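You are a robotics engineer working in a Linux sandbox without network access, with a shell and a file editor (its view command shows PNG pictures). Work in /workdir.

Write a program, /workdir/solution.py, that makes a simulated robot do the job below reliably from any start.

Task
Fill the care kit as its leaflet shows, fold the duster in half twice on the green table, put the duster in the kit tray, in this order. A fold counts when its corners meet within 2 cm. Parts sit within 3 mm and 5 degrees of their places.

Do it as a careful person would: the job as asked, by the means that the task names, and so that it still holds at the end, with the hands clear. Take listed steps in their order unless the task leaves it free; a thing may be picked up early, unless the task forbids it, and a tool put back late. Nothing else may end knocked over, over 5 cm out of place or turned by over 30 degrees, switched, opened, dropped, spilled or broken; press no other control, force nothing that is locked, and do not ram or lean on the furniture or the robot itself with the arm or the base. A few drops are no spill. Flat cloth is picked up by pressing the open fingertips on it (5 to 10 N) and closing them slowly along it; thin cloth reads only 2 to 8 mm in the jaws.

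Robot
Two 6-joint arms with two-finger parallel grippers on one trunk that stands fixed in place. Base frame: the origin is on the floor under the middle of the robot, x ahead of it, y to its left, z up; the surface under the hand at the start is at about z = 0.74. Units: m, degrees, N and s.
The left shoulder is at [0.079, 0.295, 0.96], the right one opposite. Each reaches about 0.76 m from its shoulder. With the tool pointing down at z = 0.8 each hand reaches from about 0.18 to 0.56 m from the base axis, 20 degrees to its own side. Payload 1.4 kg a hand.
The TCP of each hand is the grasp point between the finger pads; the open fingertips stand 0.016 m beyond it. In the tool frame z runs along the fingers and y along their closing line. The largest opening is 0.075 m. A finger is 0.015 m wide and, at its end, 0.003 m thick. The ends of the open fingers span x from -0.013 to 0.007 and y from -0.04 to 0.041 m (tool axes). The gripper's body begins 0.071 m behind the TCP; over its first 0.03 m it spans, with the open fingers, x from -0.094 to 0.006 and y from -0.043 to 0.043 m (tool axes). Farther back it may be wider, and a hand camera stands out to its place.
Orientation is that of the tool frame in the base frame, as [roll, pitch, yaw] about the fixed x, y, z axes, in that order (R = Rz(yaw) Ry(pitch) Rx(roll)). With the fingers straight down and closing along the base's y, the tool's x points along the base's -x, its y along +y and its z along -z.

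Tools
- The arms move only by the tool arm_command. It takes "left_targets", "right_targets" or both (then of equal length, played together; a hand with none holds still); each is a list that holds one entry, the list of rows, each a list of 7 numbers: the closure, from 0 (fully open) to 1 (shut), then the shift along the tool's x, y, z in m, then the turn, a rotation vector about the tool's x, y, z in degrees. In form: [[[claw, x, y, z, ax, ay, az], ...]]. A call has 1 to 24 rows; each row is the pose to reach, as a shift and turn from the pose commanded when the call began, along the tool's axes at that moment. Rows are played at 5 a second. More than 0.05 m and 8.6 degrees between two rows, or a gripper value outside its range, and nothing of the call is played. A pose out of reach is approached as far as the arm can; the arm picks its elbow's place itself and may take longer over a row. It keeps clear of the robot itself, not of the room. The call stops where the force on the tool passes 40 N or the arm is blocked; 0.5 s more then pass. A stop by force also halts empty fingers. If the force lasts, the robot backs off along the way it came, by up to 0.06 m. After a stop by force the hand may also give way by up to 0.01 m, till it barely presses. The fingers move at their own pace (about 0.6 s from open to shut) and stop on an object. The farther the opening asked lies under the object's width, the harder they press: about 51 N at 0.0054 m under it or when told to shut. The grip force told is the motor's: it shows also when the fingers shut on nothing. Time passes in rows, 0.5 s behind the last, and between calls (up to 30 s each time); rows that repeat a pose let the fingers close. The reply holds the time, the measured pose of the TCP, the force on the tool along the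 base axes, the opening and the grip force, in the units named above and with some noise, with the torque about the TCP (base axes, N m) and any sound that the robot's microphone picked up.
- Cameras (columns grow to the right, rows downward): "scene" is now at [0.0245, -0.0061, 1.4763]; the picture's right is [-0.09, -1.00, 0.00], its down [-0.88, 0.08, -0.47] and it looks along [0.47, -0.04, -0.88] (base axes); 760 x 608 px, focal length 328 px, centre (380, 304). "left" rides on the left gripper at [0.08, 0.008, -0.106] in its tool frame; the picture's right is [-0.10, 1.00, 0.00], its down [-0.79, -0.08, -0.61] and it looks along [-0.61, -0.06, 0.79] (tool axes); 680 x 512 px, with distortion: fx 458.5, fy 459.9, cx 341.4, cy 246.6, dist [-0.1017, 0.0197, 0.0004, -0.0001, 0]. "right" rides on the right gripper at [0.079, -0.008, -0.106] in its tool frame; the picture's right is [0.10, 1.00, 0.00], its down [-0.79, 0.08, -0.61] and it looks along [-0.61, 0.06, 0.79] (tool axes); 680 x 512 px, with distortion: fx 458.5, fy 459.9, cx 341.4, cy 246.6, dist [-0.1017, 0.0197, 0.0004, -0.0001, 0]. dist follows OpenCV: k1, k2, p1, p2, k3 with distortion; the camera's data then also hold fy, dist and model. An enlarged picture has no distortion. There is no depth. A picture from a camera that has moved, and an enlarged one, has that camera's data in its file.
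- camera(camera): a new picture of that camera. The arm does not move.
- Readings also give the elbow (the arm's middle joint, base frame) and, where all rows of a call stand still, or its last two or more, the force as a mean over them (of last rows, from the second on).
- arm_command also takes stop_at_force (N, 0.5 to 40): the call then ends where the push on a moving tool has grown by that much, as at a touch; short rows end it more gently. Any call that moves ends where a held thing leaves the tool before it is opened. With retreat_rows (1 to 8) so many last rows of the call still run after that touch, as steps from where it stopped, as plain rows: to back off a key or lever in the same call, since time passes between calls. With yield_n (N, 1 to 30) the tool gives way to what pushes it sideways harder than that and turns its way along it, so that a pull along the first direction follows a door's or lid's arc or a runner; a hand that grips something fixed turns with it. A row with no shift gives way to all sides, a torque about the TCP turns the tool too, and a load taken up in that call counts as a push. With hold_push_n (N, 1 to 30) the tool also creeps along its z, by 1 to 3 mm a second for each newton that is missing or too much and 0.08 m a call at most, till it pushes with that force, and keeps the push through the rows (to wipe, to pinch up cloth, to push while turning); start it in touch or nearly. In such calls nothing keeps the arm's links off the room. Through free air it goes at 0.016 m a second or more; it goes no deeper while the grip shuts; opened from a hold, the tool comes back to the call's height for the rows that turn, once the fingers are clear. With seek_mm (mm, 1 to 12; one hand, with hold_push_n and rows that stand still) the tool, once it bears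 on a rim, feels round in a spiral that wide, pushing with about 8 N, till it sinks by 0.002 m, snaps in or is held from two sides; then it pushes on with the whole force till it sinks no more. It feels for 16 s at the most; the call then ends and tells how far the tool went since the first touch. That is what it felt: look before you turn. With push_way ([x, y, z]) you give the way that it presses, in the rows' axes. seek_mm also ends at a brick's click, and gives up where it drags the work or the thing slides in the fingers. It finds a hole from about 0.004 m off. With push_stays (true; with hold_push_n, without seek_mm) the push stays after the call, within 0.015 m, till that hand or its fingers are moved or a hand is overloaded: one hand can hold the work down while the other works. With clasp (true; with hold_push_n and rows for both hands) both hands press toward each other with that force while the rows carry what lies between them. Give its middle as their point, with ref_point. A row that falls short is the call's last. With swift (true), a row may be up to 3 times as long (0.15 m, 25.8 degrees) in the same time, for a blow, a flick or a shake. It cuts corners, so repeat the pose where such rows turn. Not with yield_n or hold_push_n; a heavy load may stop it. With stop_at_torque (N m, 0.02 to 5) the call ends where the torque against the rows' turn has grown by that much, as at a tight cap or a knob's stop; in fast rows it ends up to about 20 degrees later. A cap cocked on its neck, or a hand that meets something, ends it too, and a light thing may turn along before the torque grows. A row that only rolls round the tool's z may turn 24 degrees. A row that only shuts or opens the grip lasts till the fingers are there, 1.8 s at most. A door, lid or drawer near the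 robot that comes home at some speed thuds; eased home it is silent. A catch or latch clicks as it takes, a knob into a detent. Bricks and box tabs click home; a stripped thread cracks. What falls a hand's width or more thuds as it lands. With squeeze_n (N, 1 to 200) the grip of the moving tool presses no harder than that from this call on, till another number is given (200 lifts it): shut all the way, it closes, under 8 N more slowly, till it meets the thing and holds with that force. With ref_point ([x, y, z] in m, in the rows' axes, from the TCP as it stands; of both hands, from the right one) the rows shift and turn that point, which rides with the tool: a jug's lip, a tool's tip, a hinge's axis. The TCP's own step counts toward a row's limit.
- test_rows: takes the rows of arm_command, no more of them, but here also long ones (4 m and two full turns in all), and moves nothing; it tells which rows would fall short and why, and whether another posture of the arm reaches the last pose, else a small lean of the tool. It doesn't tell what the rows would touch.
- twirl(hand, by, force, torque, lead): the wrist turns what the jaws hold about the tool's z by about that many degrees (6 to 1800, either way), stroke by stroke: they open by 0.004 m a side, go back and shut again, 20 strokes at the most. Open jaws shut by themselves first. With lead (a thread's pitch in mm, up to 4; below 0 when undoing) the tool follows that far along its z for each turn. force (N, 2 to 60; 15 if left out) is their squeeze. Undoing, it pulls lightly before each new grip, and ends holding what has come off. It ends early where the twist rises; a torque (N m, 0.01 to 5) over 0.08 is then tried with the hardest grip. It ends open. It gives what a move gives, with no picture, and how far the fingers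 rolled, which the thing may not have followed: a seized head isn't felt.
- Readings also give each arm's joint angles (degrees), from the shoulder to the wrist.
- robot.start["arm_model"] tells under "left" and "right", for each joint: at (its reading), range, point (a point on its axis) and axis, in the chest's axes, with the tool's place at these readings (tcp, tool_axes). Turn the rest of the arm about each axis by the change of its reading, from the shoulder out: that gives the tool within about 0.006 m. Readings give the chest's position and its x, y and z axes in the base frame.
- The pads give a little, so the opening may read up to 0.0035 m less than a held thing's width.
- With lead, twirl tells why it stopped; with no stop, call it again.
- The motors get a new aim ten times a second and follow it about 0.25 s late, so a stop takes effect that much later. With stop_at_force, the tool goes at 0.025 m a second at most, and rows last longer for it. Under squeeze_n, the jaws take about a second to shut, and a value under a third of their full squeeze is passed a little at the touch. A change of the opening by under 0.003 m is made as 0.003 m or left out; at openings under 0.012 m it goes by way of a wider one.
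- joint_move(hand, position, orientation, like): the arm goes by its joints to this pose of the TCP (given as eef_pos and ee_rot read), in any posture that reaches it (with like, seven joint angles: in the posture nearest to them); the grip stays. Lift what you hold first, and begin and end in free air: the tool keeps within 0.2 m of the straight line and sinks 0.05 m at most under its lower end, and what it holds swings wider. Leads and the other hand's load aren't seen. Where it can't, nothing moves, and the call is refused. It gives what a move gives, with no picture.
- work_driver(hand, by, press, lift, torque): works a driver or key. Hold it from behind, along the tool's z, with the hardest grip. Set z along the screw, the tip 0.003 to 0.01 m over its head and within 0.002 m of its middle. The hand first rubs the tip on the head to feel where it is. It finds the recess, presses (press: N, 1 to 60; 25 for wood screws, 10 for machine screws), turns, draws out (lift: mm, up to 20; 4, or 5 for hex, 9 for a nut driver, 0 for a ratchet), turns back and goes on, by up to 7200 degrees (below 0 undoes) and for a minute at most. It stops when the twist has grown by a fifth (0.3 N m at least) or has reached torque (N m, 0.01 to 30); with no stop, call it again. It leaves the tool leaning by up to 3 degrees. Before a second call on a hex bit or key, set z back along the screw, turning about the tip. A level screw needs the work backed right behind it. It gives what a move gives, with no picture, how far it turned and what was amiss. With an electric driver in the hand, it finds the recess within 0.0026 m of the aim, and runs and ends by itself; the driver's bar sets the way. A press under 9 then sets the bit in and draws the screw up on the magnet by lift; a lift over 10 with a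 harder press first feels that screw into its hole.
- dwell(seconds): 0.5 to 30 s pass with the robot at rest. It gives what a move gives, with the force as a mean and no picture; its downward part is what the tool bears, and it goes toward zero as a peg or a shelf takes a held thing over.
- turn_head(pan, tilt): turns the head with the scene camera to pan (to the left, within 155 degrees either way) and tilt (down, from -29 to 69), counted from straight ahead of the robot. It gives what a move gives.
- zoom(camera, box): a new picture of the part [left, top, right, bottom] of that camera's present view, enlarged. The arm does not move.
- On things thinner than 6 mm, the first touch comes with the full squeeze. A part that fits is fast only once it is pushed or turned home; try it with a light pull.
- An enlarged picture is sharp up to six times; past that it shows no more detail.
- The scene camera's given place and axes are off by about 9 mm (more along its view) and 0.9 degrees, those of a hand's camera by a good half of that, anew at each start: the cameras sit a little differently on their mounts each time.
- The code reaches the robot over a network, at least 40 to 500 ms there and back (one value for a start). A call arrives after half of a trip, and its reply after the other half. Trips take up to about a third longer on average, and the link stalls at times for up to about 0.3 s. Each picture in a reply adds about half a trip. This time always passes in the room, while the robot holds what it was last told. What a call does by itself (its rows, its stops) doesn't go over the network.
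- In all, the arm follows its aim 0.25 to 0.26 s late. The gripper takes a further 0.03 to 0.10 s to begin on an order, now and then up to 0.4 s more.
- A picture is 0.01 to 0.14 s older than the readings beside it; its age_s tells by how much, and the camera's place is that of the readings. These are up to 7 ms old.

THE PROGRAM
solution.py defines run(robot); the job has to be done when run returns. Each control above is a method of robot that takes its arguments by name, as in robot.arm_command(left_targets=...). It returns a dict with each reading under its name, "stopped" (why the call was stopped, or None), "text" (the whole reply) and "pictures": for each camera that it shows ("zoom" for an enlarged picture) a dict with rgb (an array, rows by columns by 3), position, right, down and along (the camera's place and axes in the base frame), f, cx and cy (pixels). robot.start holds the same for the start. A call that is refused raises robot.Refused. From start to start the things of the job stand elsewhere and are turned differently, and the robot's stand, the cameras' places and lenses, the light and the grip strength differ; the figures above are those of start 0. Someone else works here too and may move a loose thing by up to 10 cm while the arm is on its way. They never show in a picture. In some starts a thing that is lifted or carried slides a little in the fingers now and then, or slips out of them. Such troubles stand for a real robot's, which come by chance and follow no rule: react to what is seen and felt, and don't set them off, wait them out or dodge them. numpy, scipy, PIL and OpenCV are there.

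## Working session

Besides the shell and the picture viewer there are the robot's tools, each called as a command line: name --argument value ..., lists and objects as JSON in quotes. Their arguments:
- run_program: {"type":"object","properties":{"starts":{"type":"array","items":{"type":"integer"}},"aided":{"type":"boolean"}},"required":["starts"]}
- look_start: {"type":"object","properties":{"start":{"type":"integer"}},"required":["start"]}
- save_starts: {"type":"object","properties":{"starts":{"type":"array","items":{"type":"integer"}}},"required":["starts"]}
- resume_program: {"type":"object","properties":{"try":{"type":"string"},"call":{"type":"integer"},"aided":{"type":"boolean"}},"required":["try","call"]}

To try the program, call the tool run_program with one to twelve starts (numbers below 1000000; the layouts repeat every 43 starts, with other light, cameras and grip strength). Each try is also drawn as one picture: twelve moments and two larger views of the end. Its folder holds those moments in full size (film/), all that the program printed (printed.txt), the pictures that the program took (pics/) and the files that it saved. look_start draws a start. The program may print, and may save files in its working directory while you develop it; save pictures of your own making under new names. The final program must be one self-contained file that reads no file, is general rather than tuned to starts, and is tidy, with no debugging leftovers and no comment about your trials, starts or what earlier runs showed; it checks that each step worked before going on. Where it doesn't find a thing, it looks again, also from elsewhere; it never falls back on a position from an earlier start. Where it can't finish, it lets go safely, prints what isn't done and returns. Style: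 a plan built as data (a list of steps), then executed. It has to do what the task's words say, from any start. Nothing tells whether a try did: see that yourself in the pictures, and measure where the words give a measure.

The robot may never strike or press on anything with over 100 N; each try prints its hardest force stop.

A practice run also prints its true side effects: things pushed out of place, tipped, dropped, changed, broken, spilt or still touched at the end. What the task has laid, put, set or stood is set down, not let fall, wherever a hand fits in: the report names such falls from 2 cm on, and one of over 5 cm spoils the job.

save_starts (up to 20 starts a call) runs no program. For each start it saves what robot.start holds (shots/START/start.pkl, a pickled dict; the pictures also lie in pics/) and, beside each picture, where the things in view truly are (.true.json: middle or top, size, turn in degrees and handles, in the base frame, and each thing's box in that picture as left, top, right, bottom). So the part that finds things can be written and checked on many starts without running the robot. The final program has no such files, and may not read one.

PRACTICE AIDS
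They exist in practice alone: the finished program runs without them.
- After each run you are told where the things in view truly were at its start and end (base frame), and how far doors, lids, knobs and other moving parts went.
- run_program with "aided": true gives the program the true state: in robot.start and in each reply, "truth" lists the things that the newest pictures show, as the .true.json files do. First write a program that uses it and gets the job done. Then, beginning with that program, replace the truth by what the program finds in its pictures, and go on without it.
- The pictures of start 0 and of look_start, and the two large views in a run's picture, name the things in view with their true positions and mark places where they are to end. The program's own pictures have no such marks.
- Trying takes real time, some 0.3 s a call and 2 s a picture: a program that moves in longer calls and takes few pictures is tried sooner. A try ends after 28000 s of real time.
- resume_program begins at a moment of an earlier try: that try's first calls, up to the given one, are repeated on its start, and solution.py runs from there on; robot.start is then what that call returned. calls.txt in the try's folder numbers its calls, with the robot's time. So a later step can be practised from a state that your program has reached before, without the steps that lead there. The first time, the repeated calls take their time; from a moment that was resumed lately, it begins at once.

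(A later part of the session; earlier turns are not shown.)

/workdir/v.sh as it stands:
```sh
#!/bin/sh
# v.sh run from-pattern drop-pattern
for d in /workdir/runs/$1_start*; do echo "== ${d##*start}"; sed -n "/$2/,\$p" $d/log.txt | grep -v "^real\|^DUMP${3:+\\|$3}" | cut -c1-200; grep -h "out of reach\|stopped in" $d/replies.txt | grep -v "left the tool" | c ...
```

```bash
cd /workdir; ls runs | sed 's/_start.*//' | uniq -c | tail -32 | tr '\n' ' '
```

```text
      6 033       6 034       6 035       6 036       6 037       6 038       6 039       6 040       6 041       6 042       6 043       6 044       6 045       6 046       6 047       6 048       6 049       6 050       6 051       6 052       6 053       6 054       6 055       6 056       6 057       6 058       6 059       6 060       3 061       6 062       6 063       6 064 
```

```bash
cd /workdir && for r in 055 056 057; do echo "#### $r"; ./v.sh $r spun | cut -c1-170; done; cat dev/ys.py | cut -c1-260
```

```text
#### 055
== 0
spun None GAPS [4,-4] [4,-1] angle -3
VAR {'tl': 48}
  O-B0 [1,0]
 arch ['[-2,0,0]'] None
  arched [[0,3],[1,5],[-1,-1],[-1,0]] top 16
  room l -10 [0,0,-1] None
  in [[6,-9],[6,2],[-1,-1],[-1,0]]
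  clamped [[2,-12],[-2,1],[-3,0],[-3,0]] corner-tip [[-24,34,-2],[-23,43,5]] 1.8 51
  closed corner [-7,37] from left tip 90.1
 nip ['[0,0,4]'] ['[1,4,-1]'] ['[3,9,-1]'] [(2.0, 51)] None
  both [[1,2],[-4,13],[-12,-10],[-12,-10]]
  half 31.6 skew -1.7 side 36.8 over 25.3
  dragged far [4,-1] at 556.5 held [[-24,33,5],[-6,35,30]]
  plan [(25, 48), (15, 112), (1, 21), (5, 90), (-13, 23), (-8, 20), (-2, 23)]
  laid top 47 S 101.1 [[-50,-18,10],[36,17,-19],[40,18,-18],[-27,-17,27]]
  swept top 47 S 102.5 [[-52,-18,12],[35,16,-20],[39,17,-19],[-22,-15,26]]
  open top 45 S 123.4 [[-61,-35,3],[44,19,-16],[48,20,-15],[-32,-5,28]]
  END top 34 S 123.1 [[-59,-26,5],[51,18,-5],[55,19,-4],[-47,-10,6]]
left hand out of reach, approached as far as the arm can: row 7 (row 7: the arm would meet the other arm; short by 0.011 m and 4.0
stopped in row 4 (left hand): the force on the tool passed its limit at 40 N (the readings are from after the stop) (hand on the o
stopped in row 24 (left hand): the force on the tool passed its limit at 40 N (the readings are from after the stop) (hand on the 
== 10
spun None GAPS [3,-4] [5,2] angle -3
VAR {'tl': 55, 'right': 0.012}
  O-B0 [1,1]
 arch ['[-1,0,-1]'] None
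  arched [[1,3],[2,6],[-2,0],[-2,0]] top 16
  room l -2 [-1,0,2] None
  in [[2,5],[4,5],[-2,0],[-2,0]]
  clamped [[2,9],[4,7],[-2,0],[-2,0]] corner-tip [[-23,53,-5],[-18,47,8]] 1.5 58
  closed corner [-11,25] from left tip 105.0
  room r 4 [1,0,1] None
  right 1.5 58
  both [[-4,3],[12,36],[-1,-1],[7,-3]]
  half 54.9 skew 6.7 side 36.9 over 22.5
  dragged far [12,6] at 467.2 held [[-30,-147,-136],[-19,48,10]]
  plan [(25, 54), (15, 112), (-11, 12), (5, 106), (-22, 28), (-20, 12), (-14, 14)]
  laid top 47 S 258.2 [[-101,-149],[39,54],[51,60],[12,34]]
  open top 47 S 258.8 [[-104,-150],[35,53],[48,59],[21,38]]
  END top 47 S 259.4 [[-105,-150],[36,53],[49,59],[21,38]]
== 14
spun None GAPS [1,-5] [5,-1] angle -5
VAR {'w0': 0.06, 'stroke': 0.026, 'tl': 58, 'w': 0.06}
  O-B0 [0,0]
 arch ['[-2,1,-2]'] None
  arched [[-1,-13],[-3,-4],[-2,-1],[-2,-1]] top 16
  room l -8 [-1,0,4] None
  in [[3,-9],[18,-20],[-2,-1],[-2,-1]]
  clamped [[3,-6],[14,-20],[-2,-1],[-2,-1]] corner-tip [[-22,31,-5],[-9,12,17]] 0.0 43
  closed corner [-4,26] from left tip 109.0
 nip ['[1,0,4]'] ['[2,3,-1]'] ['[3,8,-1]'] [(1.8, 20)] None
  both [[-1,-3],[16,7],[-2,-5],[-2,-5]]
  half 41.6 skew -3.9 side 22.9 over 14.7
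  dragged far [5,-1] at 539.3 held [[7,-151,-106],[6,-59,-57]]
  plan [(25, 68), (15, 115), (-2, 17), (5, 84), (-16, 13), (-11, 15), (-5, 18)]
  laid top 51 S 209.0 [[-91,-107,6],[46,47,-3],[51,47,-3],[-5,14,-2]]
  swept top 43 S 212.3 [[-86,-115],[40,52],[45,52],[0,11]]
  open top 45 S 212.3 [[-86,-115],[40,52],[45,52],[0,11]]
  END top 44 S 212.3 [[-86,-115],[41,52],[46,52],[0,11]]
left hand out of reach, approached as far as the arm can: row 1 (row 1: joint 4 at its end (1 is at the shoulder); short by 0.008 
left hand out of reach, approached as far as the arm can: row 1 (row 1: joint 4 at its end (1 is at the shoulder); short by 0.004 
right hand out of reach, approached as far as the arm can: row 16 (row 16: the arm would meet the other arm; short by 0.013 m and 
== 28
spun None GAPS [4,-6] [5,1] angle -4
VAR {'tl': 48, 'trace': 0.012, 'ia': 0.022}
  O-B0 [0,1]
 arch ['[-1,0,0]'] None
  arched [[-1,0],[2,2],[-2,0],[-2,0]] top 16
  room l -4 [0,0,0] None
  in [[7,14],[11,10],[-2,0],[-2,0]]
  clamped [[5,12],[6,11],[-2,0],[-2,0]] corner-tip [[-20,45,-5],[-15,39,6]] 1.4 60
  closed corner [-5,29] from left tip 112.6
 nip ['[0,0,4]'] ['[1,1,0]'] ['[2,5,0]'] [(1.6, 60)] None
  both [[-7,19],[7,27],[-11,-15],[-12,-17]]
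  half 44.7 skew -5.6 side 37.2 over 22.8
  dragged far [-12,6] at 464.3 held [[7,-151,-137],[7,37,17]]
  plan [(25, 50), (15, 112), (-26, 22), (5, 107), (-22, 59), (-32, 27), (-32, 14)]
  laid top 47 S 211.4 [[-103,-113,-8],[46,37,-8],[35,43,-7],[22,33,21]]
  swept top 39 S 236.2 [[-104,-137,-5],[60,32,-5],[49,36,-4],[-5,69,14]]
  open top 40 S 236.2 [[-107,-136,-7],[56,35,-7],[46,38,-6],[6,62,21]]
  END top 40 S 239.6 [[-108,-139,-3],[55,32,-3],[45,35,-2],[7,71,7]]
stopped in row 5 (left hand): the force on the tool passed its limit at 40 N (the readings are from after the stop) (hand on the o
== 29
spun None GAPS [3,-5] [4,-2] angle -3
VAR {'tl': 60, 'w': 0.06, 'trace': 0.012, 'right': 0.016}
  O-B0 [1,1]
 arch ['[0,1,-3]'] None
  arched [[1,5],[3,7],[-3,0],[-2,0]] top 16
  room l 2 [-1,0,3] None
  in [[4,11],[10,12],[-3,0],[-2,0]]
  clamped [[4,11],[13,10],[-3,0],[-2,0]] corner-tip [[-22,43,-8],[-9,37,14]] 1.6 56
  closed corner [-4,28] from left tip 114.4
  room r 18 [0,0,0] None
  right 1.6 56
  both [[3,11],[18,28],[-2,-1],[7,-2]]
  half 52.5 skew -4.2 side 34.0 over 13.7
  dragged far [15,0] at 530.4 held [[-57,-138,-119],[-1,39,9]]
  plan [(25, 78), (15, 107), (-2, 14), (5, 84), (-16, 13), (-11, 12), (-5, 15)]
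  laid top 49 S 237.3 [[-108,-135,-5],[33,43,-5],[48,44,-5],[26,48,15]]
  open top 49 S 240.8 [[-112,-137],[32,44],[47,44],[33,50]]
  END top 49 S 239.3 [[-111,-136],[32,43],[47,44],[33,49]]
left hand out of reach, approached as far as the arm can: row 1 (row 1: the arm would meet the robot's body; short by 0.004 m and 
== 8
spun None GAPS [7,-4] [7,0] angle -4
VAR {'w0': 0.06, 'stroke': 0.026, 'tl': 48, 'right': 0.012}
  O-B0 [1,1]
 arch ['[-2,-1,0]'] None
  arched [[3,3],[3,6],[-2,1],[-2,0]] top 16
  room l -13 [0,-1,1] None
  in [[7,-4],[7,-1],[-2,1],[-2,0]]
  clamped [[6,-6],[6,2],[-2,1],[-2,0]] corner-tip [[-21,32,-6],[-14,37,-2]] 1.5 58
  closed corner [-4,30] from left tip 103.6
  room r -13 [-3,1,8] None
  right 0.0 41
  both [[15,26],[13,31],[6,-4],[7,-7]]
  half 59.0 skew -7.5 side 41.7 over 11.9
  dragged far [-67,69] at 581.2 held [[0,119,-169],[-17,38,3]]
  plan [(25, 45), (15, 112), (-5, 13), (5, 92), (-19, 13), (-11, 24), (-8, 15)]
  laid top 38 S 293.1 [[-160,86,-3],[92,-63,-5],[26,7,-5],[42,-30,11]]
  open top 39 S 293.1 [[-161,86,-2],[92,-63,-5],[26,7,-5],[43,-29,13]]
  END top 38 S 293.1 [[-161,85],[91,-64],[25,6],[45,-28]]
right hand out of reach, approached as far as the arm can: row 3 (row 3: the arm would meet the robot's body; short by 0.004 m and
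right hand out of reach, approached as far as the arm can: row 1 (row 1: the arm would meet the robot's body; short by 0.007 m and
right hand out of reach, approached as far as the arm can: row 1 (row 1: the arm would meet the robot's body; short by 0.008 m and
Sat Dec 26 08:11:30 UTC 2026
#### 056
== 0
spun None GAPS [4,-4] [3,2] angle -3
VAR {'G': {'h0': 0, 'h1': 0}}
 arch ['[0,-1,1]'] None
 room 18 None
  arched [[9,4],[8,4],[-17,12],[-16,11]] top 21
  in [[10,0],[12,-2],[-17,13],[-17,12]] [-1,-1,0] None
  trace 31.3 [[-9,-10],[-7,-10],[-23,17],[-22,16]] z [7,7] None
  trace 11.8 [[-14,-18],[-15,-15],[-25,19],[-23,17]] z [9,16] None
  trace 4.2 [[-13,-15],[-16,-15],[-25,19],[-23,17]] z [1,14] None
  clamped [[-13,-13],[-15,-15],[-25,18],[-23,17]] corner-tip [[-21,22,-8],[-18,16,12]] 1.8 51
  closed corner from left tip -0.8 -133.6
 nip ['[0,0,4]'] ['[0,2,0]'] ['[3,5,-1]'] [(4.0, 19)] None
  both [[-13,-13],[-15,-16],[-28,7],[-25,5]]
  half 55.2 skew -26.0
  dragged far [5,0] at 462.9 held [[-37,-172,-133],[-12,4,24]]
  plan [(54, -4, 8), (56, 0, 13), (60, 30, 11), (43, -26, -20), (55, -3, 2), (52, -19, -15), (46, -26, -23)]
  laid top 42 S 244.9 [[-128,-120,-11],[44,48,-11],[50,48,-10],[34,24,30]]
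  swept top 39 S 243.3 [[-125,-122,-10],[42,47,-10],[49,48,-9],[33,27,28]]
  open top 36 S 244.1 [[-128,-124,-8],[40,47,-9],[47,46,-7],[41,32,24]]
  END top 36 S 244.1 [[-131,-126,-4],[37,45,-4],[44,44,-3],[50,36,11]]
== 10
spun None GAPS [3,-5] [4,2] angle -2
VAR {'G': {'h0': 15, 'h1': 25}}
 arch ['[0,0,-1]'] None
 room 18 None
  arched [[10,4],[9,4],[-17,11],[-17,11]] top 21
  in [[11,2],[16,1],[-17,11],[-17,11]] [-1,0,1] None
  trace 32.9 [[-5,-4],[-8,-25],[-17,11],[-17,11]] z [1,2] None
  trace 9.2 [[-5,-4],[-10,-30],[-17,11],[-17,11]] z [1,3] None
  clamped [[-5,-3],[-10,-30],[-17,11],[-17,11]] corner-tip [[-18,32,-8],[-20,0,-7]] 0.0 44
  closed corner from left tip -6.6 -127.0
 nip ['[1,0,4]'] ['[0,1,1]'] ['[4,8,1]'] [(1.9, 58)] None
  both [[-22,-14],[-31,-27],[-23,4],[-32,6]]
  half 50.4 skew -20.3
  dragged far [-11,4] at 459.5 held [[-18,-165,-143],[-33,-106,-102]]
  plan [(53, 25, 7), (52, 15, 12), (56, 10, 11), (43, -24, -19), (55, 3, 0), (52, -15, -17), (46, -23, -25)]
  laid top 51 S 220.7 [[-74,-107,-13],[67,63,-13],[57,65,-12],[-50,-22,37]]
  swept top 49 S 220.7 [[-73,-107,-12],[68,63,-12],[58,65,-11],[-53,-20,36]]
  open top 49 S 220.7 [[-73,-107,-12],[68,63,-12],[58,65,-11],[-53,-20,36]]
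  END top 49 S 220.7 [[-73,-107,-12],[68,63,-12],[58,65,-11],[-53,-20,36]]
== 14
spun None GAPS [1,-7] [6,0] angle -5
VAR {'G': {'h0': 20, 'h1': 35, 'th': 65, 'w': 0.056}, 'sweep': 0}
 arch ['[0,0,-2]'] None
 room 13 None
  arched [[6,4],[6,4],[-13,11],[-15,11]] top 25
  in [[6,0],[4,-1],[-14,12],[-15,11]] [-1,1,-2] None
  trace 23.1 [[-9,-7],[-18,-13],[-13,12],[-16,12]] z [1,11] None
  trace 7.7 [[-9,-7],[-16,-16],[-13,12],[-16,12]] z [1,21] None
  clamped [[-10,-7],[-15,-20],[-14,12],[-16,12]] corner-tip [[-20,33,-8],[-23,13,21]] 1.6 57
  closed corner from left tip -6.2 -126.0
 nip ['[1,0,5]'] ['[1,1,-1]'] ['[3,5,-1]'] [(2.1, 56)] None
  both [[-26,-33],[-15,-21],[-21,4],[-23,5]]
  half 51.2 skew -19.8
  dragged far [3,2] at 483.3 held [[-18,-70,-67],[-4,17,30]]
  plan [(52, 30, 9), (51, 15, 14), (56, 10, 11), (43, -24, -13), (55, 1, 0), (52, -16, -17), (46, -24, -19)]
  laid top 54 S 124.6 [[-62,-57,-11],[17,19,-14],[21,21,-13],[25,18,39]]
  open top 54 S 112.2 [[-59,-52,-11],[23,15,-14],[26,17,-13],[10,21,39]]
  END top 37 S 109.6 [[-58,-52,-7],[24,11,-10],[27,13,-9],[8,29,26]]
== 28
spun None GAPS [4,-5] [5,2] angle -3
VAR {'G': {'h0': 10, 'h1': 10, 'D': 0.09, 'th': 68, 'w': 0.065, 'depth': 0.03}}
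 arch ['[0,-1,1]'] None
 room 12 None
  arched [[16,7],[15,7],[-16,10],[-16,10]] top 25
  in [[19,6],[16,6],[-17,11],[-17,11]] [0,0,0] None
  trace 32.3 [[-11,-14],[-11,-13],[-31,21],[-27,21]] z [1,2] None
  trace 5.3 [[-11,-15],[-13,-15],[-30,20],[-26,20]] z [1,14] None
  clamped [[-15,-13],[-11,-17],[-30,20],[-26,20]] corner-tip [[-25,26,-7],[-16,17,16]] 1.7 60
  closed corner from left tip 1.9 -129.2
 nip ['[2,0,5]'] ['[1,1,0]'] ['[2,4,0]'] [(4.1, 8)] None
  both [[-17,-15],[-10,-17],[-31,7],[-27,4]]
  half 53.4 skew -26.8
  dragged far [10,0] at 463.2 held [[-18,-160,-149],[-14,12,22]]
  plan [(53, 8, 8), (54, 6, 13), (59, 34, 11), (43, -27, -22), (55, -6, 3), (52, -21, -14), (46, -28, -22)]
  laid top 46 S 226.4 [[-120,-111,-11],[36,42,-11],[45,43,-11],[40,25,34]]
  swept top 43 S 227.0 [[-118,-114,-10],[34,45,-10],[44,45,-10],[40,25,32]]
  open top 37 S 229.1 [[-122,-116,-9],[33,41,-10],[43,42,-9],[46,32,27]]
  END top 37 S 228.4 [[-122,-116,-9],[34,41,-9],[43,42,-8],[46,32,27]]
== 29
spun None GAPS [3,-7] [6,0] angle -3
VAR {'G': {'h0': 10, 'h1': 30, 'both': True, 'D': 0.065}}
 arch ['[0,-1,-1]', '[-1,-3,-1]'] None
 room 18 None
  arched [[4,-4],[4,-3],[-15,3],[-17,2]] top 22
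  in [[2,-5],[1,-4],[-15,3],[-17,2]] [0,-1,0] None
  trace 18.6 [[-15,-14],[-18,-14],[-15,3],[-19,3]] z [1,2] None
  trace -0.7 [[-15,-14],[-18,-14],[-15,3],[-19,3]] z [1,2] None
  clamped [[-15,-14],[-18,-14],[-15,3],[-19,3]] corner-tip [[-19,22,-8],[-19,15,-7]] 0.0 41
  closed corner from left tip 12.0 -133.2
 nip ['[0,1,5]'] ['[0,0,-1]'] ['[1,3,-1]'] [(1.8, 56)] None
  both [[-19,-16],[-20,-24],[-18,-2],[-22,-3]]
  half 56.0 skew -36.7
  dragged far [0,1] at 507.8 held [[-38,-171,-159],[-23,-126,-86]]
  plan [(52, 28, 8), (51, 16, 13), (56, 10, 11), (38, -14, -11), (55, -3, 2), (52, -19, -15), (46, -27, -20)]
  laid top 38 S 232.5 [[-107,-84,-8],[72,64,-8],[71,65,-7],[-36,-45,22]]
  swept top 43 S 233.3 [[-108,-84,-8],[72,64,-8],[71,65,-7],[-35,-44,22]]
  open top 43 S 233.3 [[-108,-84,-8],[72,64,-8],[71,65,-7],[-35,-44,22]]
  END top 43 S 233.3 [[-108,-84,-8],[72,64,-8],[71,65,-7],[-35,-44,22]]
== 8
spun None GAPS [6,-5] [3,2] angle -4
VAR {'G': {'h0': 0, 'h1': 10, 'both': True, 'th': 55, 'w': 0.045}, 'sweep': 0}
 arch ['[1,7,1]', '[0,-1,-1]'] None
 room 24 None
  arched [[10,6],[9,6],[-16,7],[-14,6]] top 21
  in [[11,4],[15,2],[-16,8],[-16,7]] [-2,0,1] None
  trace 34.2 [[-12,-11],[-15,-25],[-25,15],[-23,14]] z [9,8] None
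  trace 4.0 [[-15,-17],[-19,-21],[-26,16],[-23,14]] z [4,16] None
  trace 0.7 [[-12,-16],[-18,-22],[-26,16],[-23,14]] z [2,16] None
  clamped [[-12,-12],[-16,-23],[-26,16],[-22,15]] corner-tip [[-17,24,-7],[-15,8,10]] 1.5 58
  closed corner from left tip 3.3 -133.9
 nip ['[0,0,4]'] ['[1,2,0]'] ['[2,4,0]'] [(3.9, 8)] None
  both [[-12,-12],[-17,-22],[-28,4],[-26,3]]
  half 56.2 skew -29.4
  dragged far [6,0] at 466.2 held [[-26,-162,-149],[-10,4,19]]
  plan [(53, 7, 8), (54, 5, 13), (62, 34, 11), (43, -28, -22), (55, -6, 3), (52, -21, -14), (46, -28, -22)]
  laid top 41 S 223.8 [[-122,-106,-10],[40,42,-10],[46,42,-9],[35,22,30]]
  open top 38 S 225.4 [[-127,-107,-10],[39,40,-10],[44,40,-9],[44,26,27]]
  END top 36 S 225.4 [[-128,-107,-9],[38,40,-9],[43,40,-8],[47,26,26]]
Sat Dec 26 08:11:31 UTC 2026
#### 057
== 0
spun None GAPS [3,-5] [4,0] angle -4
VAR {}
  tube [0,-2,0] 0.0 37 moved [[3,4],[3,4],[0,0],[0,0]] room -4
  edge-B0 1.1 corner [[1,0],[-3,5]]
 shut ['[14,-7,0]'] [9.0] [(5.0, 35)] calls 2 None
  both [[-1,16],[1,8]] lost 0 skew 7.9
  dragged far [3,1] at 485.2 held [[2,16,1],[1,7,3]]
  plan [(45, 5, 15), (55, 10, 45), (65, 10, 70), (15, -20, 90), (60, 0, 85), (50, -17, 90), (20, -25, 85)]
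  laid top 40 S 37.4 [[-17,0,4],[14,4,-6],[18,5,-5],[-15,-9,7]]
  open top 39 S 26.0 [[-12,1,6],[8,2,-7],[11,2,-6],[-6,-5,8]]
  END top 39 S 26.0 [[-12,1,6],[8,2,-7],[11,2,-6],[-6,-5,8]]
   vs far [[-22,0,14],[-16,-7,16],[-2,0,1],[1,-1,2]]
== 10
spun None GAPS [4,-4] [5,1] angle -4
VAR {'T': {'ds': 0.014, 'theta': 55, 'w': 0.04}, 'first': 'left'}
  tube [-1,-1,1] 3.0 16 moved [[-2,-2],[-3,-6],[-2,0],[-1,-1]] room -14
  edge-B0 1.9 corner [[0,-1],[-3,7]]
 shut ['[12,-7,-1]'] [9.2] [(2.6, 22)] calls 2 None
  both [[3,16],[2,9]] lost 261 skew 6.4
  dragged far [2,3] at 482.3 held [[0,15,1],[-2,8,9]]
  plan [(45, 5, 15), (55, 10, 45), (60, 10, 70), (25, -15, 90), (60, 0, 80), (55, -17, 85), (35, -25, 90)]
  laid top 29 S 42.0 [[-19,-5,3],[16,7,-8],[17,10,-7],[-14,-11,12]]
  open top 29 S 40.6 [[-28,-1,8],[8,5,-5],[9,7,-4],[10,-12,-1]]
  open top 34 S 32.6 [[-20,-2,11],[6,6,-6],[7,8,-5],[8,-11,-2]]
  END top 34 S 32.6 [[-20,-2,11],[6,6,-6],[7,8,-5],[8,-11,-2]]
   vs far [[-24,-4,18],[3,-17,5],[3,0,1],[4,2,2]]
== 14
spun None GAPS [3,-4] [8,1] angle -6
VAR {'fwd': 0.025}
  tube [-1,-1,-2] 0.0 42 moved [[0,3],[0,2],[0,0],[0,-1]] room -4
  edge-B0 1.4 corner [[2,-1],[-1,4]]
 shut ['[10,-4,-1]'] [9.5] [(2.9, 56)] calls 2 None
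  both [[3,14],[3,8]] lost 0 skew 1.1
  dragged far [3,2] at 522.3 held [[0,15,0],[0,9,2]]
  plan [(45, 5, 15), (55, 10, 45), (65, 10, 70), (35, -5, 90), (55, 0, 85), (55, -17, 85), (35, -20, 90)]
  laid top 41 S 38.5 [[-17,-1,6],[15,3,-8],[18,5,-7],[-15,-7,8]]
  open top 38 S 23.2 [[-10,-1,5],[5,3,-8],[9,5,-7],[-4,-8,8]]
  END top 38 S 23.2 [[-10,-1,5],[5,3,-8],[9,5,-7],[-4,-8,8]]
   vs far [[-18,-3,14],[-12,-10,17],[-3,0,1],[1,2,2]]
== 28
spun None GAPS [5,-5] [5,1] angle -3
VAR {'T': {'ds': 0.025, 'pd': 0.06, 'reach': 0.022}, 'fwd': 0.02, 'force': 6}
  tube [-1,0,0] 2.2 9 moved [[0,1],[-1,-2],[-1,0],[-1,0]] room -4
  edge-B0 2.6 corner [[1,-2],[-3,6]]
 shut ['[9,-6,1]'] [9.0] [(3.0, 60)] calls 2 None
  both [[1,16],[1,6]] lost 0 skew -5.9
  dragged far [5,2] at 477.3 held [[0,17,0],[0,7,4]]
  plan [(45, 5, 15), (55, 10, 45), (70, 10, 70), (15, -20, 90), (65, 0, 85), (50, -17, 90), (30, -25, 95)]
  laid top 48 S 41.1 [[-18,-1,4],[14,5,-6],[19,7,-5],[-15,-11,8]]
  open top 25 S 26.5 [[-8,-1,7],[4,5,-8],[8,7,-7],[-4,-12,7]]
  END top 25 S 26.5 [[-8,-1,7],[4,5,-8],[8,7,-7],[-4,-12,7]]
   vs far [[-13,-2,16],[-9,-13,16],[0,3,1],[4,5,2]]
== 29
spun None GAPS [3,-7] [5,0] angle -3
VAR {'T': {'pinned': False, 'ds': 0.025}, 'force': 12}
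  tube [-2,-1,0] 2.6 15 moved [[5,10],[1,0],[0,0],[1,-1]] room -4
  edge-B0 1.1 corner [[1,-1],[1,16]]
 shut ['[10,-6,-2]'] [7.5] [(2.6, 22)] calls 2 None
  both [[2,8],[1,-3]] lost 554 skew -0.1
  dragged far [1,3] at 527.5 held [[0,9,12],[0,-3,-1]]
  plan [(45, 5, 15), (55, 10, 45), (70, 10, 70), (25, -15, 85), (65, 0, 75), (50, -17, 85), (30, -30, 90)]
  laid top 42 S 53.8 [[-18,-6,16],[20,10,-10],[20,13,-9],[-22,-18,4]]
  open top 51 S 67.4 [[-27,1,8],[29,7,-7],[29,10,-6],[-32,-17,6]]
  END top 51 S 67.4 [[-27,1,8],[29,7,-7],[29,10,-6],[-32,-17,6]]
   vs far [[-52,-3,16],[-57,-21,14],[3,5,1],[3,8,2]]
== 8
spun None GAPS [6,-4] [4,2] angle -5
VAR {'T': {'ds': 0.03}, 'first': 'right'}
  tube [-1,-1,0] 0.0 40 moved [[3,3],[3,2],[0,0],[0,-1]] room -4
  edge-B0 0.6 corner [[0,0],[-6,4]]
 shut ['[10,-8,1]'] [9.6] [(2.1, 18)] calls 2 None
  both [[2,-2],[2,-4]] lost 143 skew -7.9
  dragged far [-4,14] at 505.5 held [[0,-1,12],[-1,-3,20]]
  plan [(45, 5, 15), (55, 10, 45), (70, 10, 70), (35, -15, 95), (70, 0, 90), (60, -17, 95), (40, -25, 95)]
  laid top 50 S 48.3 [[-17,-12,7],[17,5,-11],[13,19,-11],[-14,-13,13]]
  open top 50 S 48.3 [[-17,-12,7],[17,6,-11],[13,19,-11],[-14,-13,13]]
  open top 48 S 40.5 [[-17,-11,7],[10,5,-8],[7,18,-8],[1,-12,8]]
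  END top 48 S 40.5 [[-17,-11,7],[10,5,-8],[7,18,-8],[1,-12,9]]
   vs far [[-25,-18,16],[-7,-22,18],[4,-7,1],[3,7,1]]
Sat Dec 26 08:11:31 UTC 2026
def rolled(a,u,theta,tau,rho,h=0):
    A=edge_axes(about_z(h*a.side)@(-u*a.side),theta,-XX); return turned(-u*np.radians(tau))@A@about_z(rho*np.sign(A[2,1]))
def held_arch(c,C,w0=.066,a0=.003,stroke=.022,lat=.05,rlean=36,force=9,theta=58,w=.042,depth=.021,gap=.002,off=-.006,h=0,st=0.):
    R,Lf=c.right,c.left; Cl,O,n,u=near_end(c); rel=lambda E:ints(np.c_[(E-C)@n,(E-C)@u][[0,3,1,2]]); v=unit(flat(O-Cl))
    p=upright(c,R,O-v*lat+n*(a0+w0/2),u,rlean) if rlean<36 else hand(R,O-v*lat+n*(a0+w0/2),u,rlean,0)
    p=p.turned_about(p.outward(TIP),turned(np.cross(n,UP)*st/w0)); c.grip([R],w0); c.grip([Lf],w); c.travel(R,p.shifted(-p.axes[:,2]*.04),height=.84)
    low={R:p.shifted(UP*.005)}; c.move({R:[low[R]]},step=.01); c.settle(low)
    ws=[w0]*7+np.repeat(np.linspace(w0,w0-stroke,int(stroke/.0033)+1)[1:],2).tolist()+[w0-stroke]
    c.play({R:[(R.reading,x) for x in ws]},limp=True,hold_push_n=force,push_way=down(c,[R]),push_stays=True)
    got=R.pose.outward(TIP); print(' arch',ints(got-p.outward(TIP)),mm(R.width),c.stopped and c.stopped[:50]); E0=O+n*((got-O)@n+off)
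    P=lambda d,z=gap,w=w,t=theta:blade(Lf,E0-u*d+n*(d-.01)*np.tan(np.radians(h))+UP*z,bearing(-u)+h,t,w)
    c.travel(Lf,P(-.03,.04),height=.84); c.move({Lf:[P(-.016,.006)]},step=.02,limp=True); c.settle({Lf:P(-.014)},tries=2); peek(c,Lf,'mouth',BOX); E=cloth(c,'_arched',O,.12); print('  arched',rel(E),'z',ints(E[[0,3],2]-.74),'top',c.top)
    c.move({Lf:[P(depth)]*2},step=.006,limp=True); print('  in',ints(Lf.pose.at-P(depth).at),c.stopped and c.stopped[:50]); peek(c,Lf,'inl',BOX)
    c.play({Lf:[(Lf.aim(P(depth,gap+.003*k,w*(1-k),theta+(53-theta)*k)),w*(1-k)) for k in [.15,.3,.45,.6,.75,1,1,1,1]]},limp=True); peek(c,Lf,'cl0',BOX)
    c.grip([R],w0,3,limp=True); lift(c,R,UP*.04-u*.03); lift(c,R,UP*.03-u*.16)
    E=cloth(c,'_clamped',O+n*.1-u*.08,.2); tip=Lf.pose.outward(TIP); print('  clamped',rel(E),'corner-tip',ints(np.c_[(E-tip)@n,(E-tip)@u,(E-tip)@UP][[0,3]]),mm(Lf.width),round(Lf.squeeze)); peek(c,Lf,'cl',BOX)
    return n,u,E,np.mean([norm((E[i]-tip)@np.c_[n,UP*0]) for i in(0,3)]),depth
def f3(c,C,G={},rlean=28,tilt=-25,zl=.018,rz=.012,more=.008,wo=.03,fwd=.012,F=.47,slack=.002,ic=.022,rgrip=.028,side=.003,rho=100,lean=40):
    R,Lf=c.right,c.left; n,u,D,tail,depth=held_arch(c,C,**G); c.info=[]; E=at_height(Lf.pose.outward(TIP),TABLE_Z); h=G.get('h',0)
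    rim=duster_rim(c.from_head(E+n*.08-u*.06,.2))[0]; note(c,'rim'); K=rim[(rim@(-n-u)).argmax()]; K[2]=TABLE_Z
    soft(c,R,upright(c,R,K+n*.0125+u*ic,u,rlean),.041,8,.003,.0005,n); D=cloth(c,'_both',E+n*.1,.2); got={a:a.pose.outward(TIP) for a in c.arms}
    half=(got[Lf]-got[R])@u/2-slack/2; M=at_height((got[Lf]+got[R])/2,TABLE_Z); print('  right',mm(R.width),round(R.squeeze),'half',mm(half),'skew',mm((got[Lf]-got[R])@n),'tail',mm(tail))
    F=max(c.x0+.2,F); B=np.array([F-.178,M[1],TABLE_Z+.17])
    def P(m,u,t,theta,rho,k=0.):
        n=np.cross(u,UP); L=[hand(R,m-u*half+k*(n*(tail+more-rgrip)+UP*(rz-zl)),u,rlean,tt) for tt in sorted(range(t-20,t+41,3),key=lambda tt:abs(tt-t))]
        O=sorted((abs(a-theta)+abs(b-t)+abs(r-rho),a,b,r) for a in range(theta-25,theta+1,5) for b in range(t-10,t+41,5) for r in range(rho-30,rho+1,5))
        mk=lambda o:placing(TIP,m+u*half,rolled(Lf,u,*o[1:],h*(1-min(1,rho/70)))); o=next((o for o in O if clearance(c,Lf,mk(o),0)>0),O[0]); c.info.append(o[1:])
        return {R:next((q for q in L if clearance(c,R,q,0)>0),L[0]),Lf:mk(o)}
    follow(c,[P(M+UP*.03,u,5,53,15),P(M*.6+B*.4+UP*.01,u,10,60,45),P(B,Y,10,70,70)],step=.015)
    D=cloth(c,'_dragged',B+[.18,0,-.17],.18); print('  dragged far',ints((D[2]-D[1])[:2]),'at',mm(D[1,0]),'held',ints(D[[0,3]]-Lf.pose.outward(TIP))); peek(c,Lf,'up',BOX)
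    far=at_height(D[[1,2]].mean(0),TABLE_Z); o=half+depth+side; n=unit(flat(far-B)-Y*o); u=np.cross(UP,n); E=far-u*o-n*(tail+more); mid=E-n*.03
    Q=P(E+UP*zl,u,tilt,lean,rho,1); follow(c,[P(E-n*.12+UP*.135,u,0,70,90,.3),P(E-n*.075+UP*.08,u,tilt+8,60,rho,.6),P(E-n*.04+UP*.04,u,tilt,lean+5,rho,1),Q],step=.012); c.settle(Q,.002,1)
    print('  plan',c.info); state(c,'laid',mid); peek(c,Lf,'h1',BOX)
    c.grip(c.arms,wo,6,limp=True); peek(c,Lf,'h2',BOX); c.move({a:[a.drawn_in(a.pose.shifted(n*fwd*k+UP*z+u*a.side*o)) for k,z,o in((1,.004,.004),(1.3,.04,.02))] for a in c.arms},step=.008,limp=True)
    clear(c,c.arms); D=state(c,'END',mid); print('   vs far',ints(np.c_[(D-far)@n,(D-far)@u,D[:,2]-.74][[0,3,1,2]])); return D
def experiment(robot):
    c,s=ready(robot); fold1(c); C=spin(c,1)
    P={0:dict(),8:dict(G=dict(w0=.075,stroke=.028,a0=.004,off=-.008)),10:dict(G=dict(a0=-.004,st=.0007,w0=.07,stroke=.026)),14:dict(G=dict(a0=-.004,st=.0007,w0=.058,stroke=.022,lat=.042,off=-.004,rlean=38)),28:dict(G=dict(a0=.008,w0=.06,stroke=.02,h=15)),29:di
    f3(c,C,**P)
```

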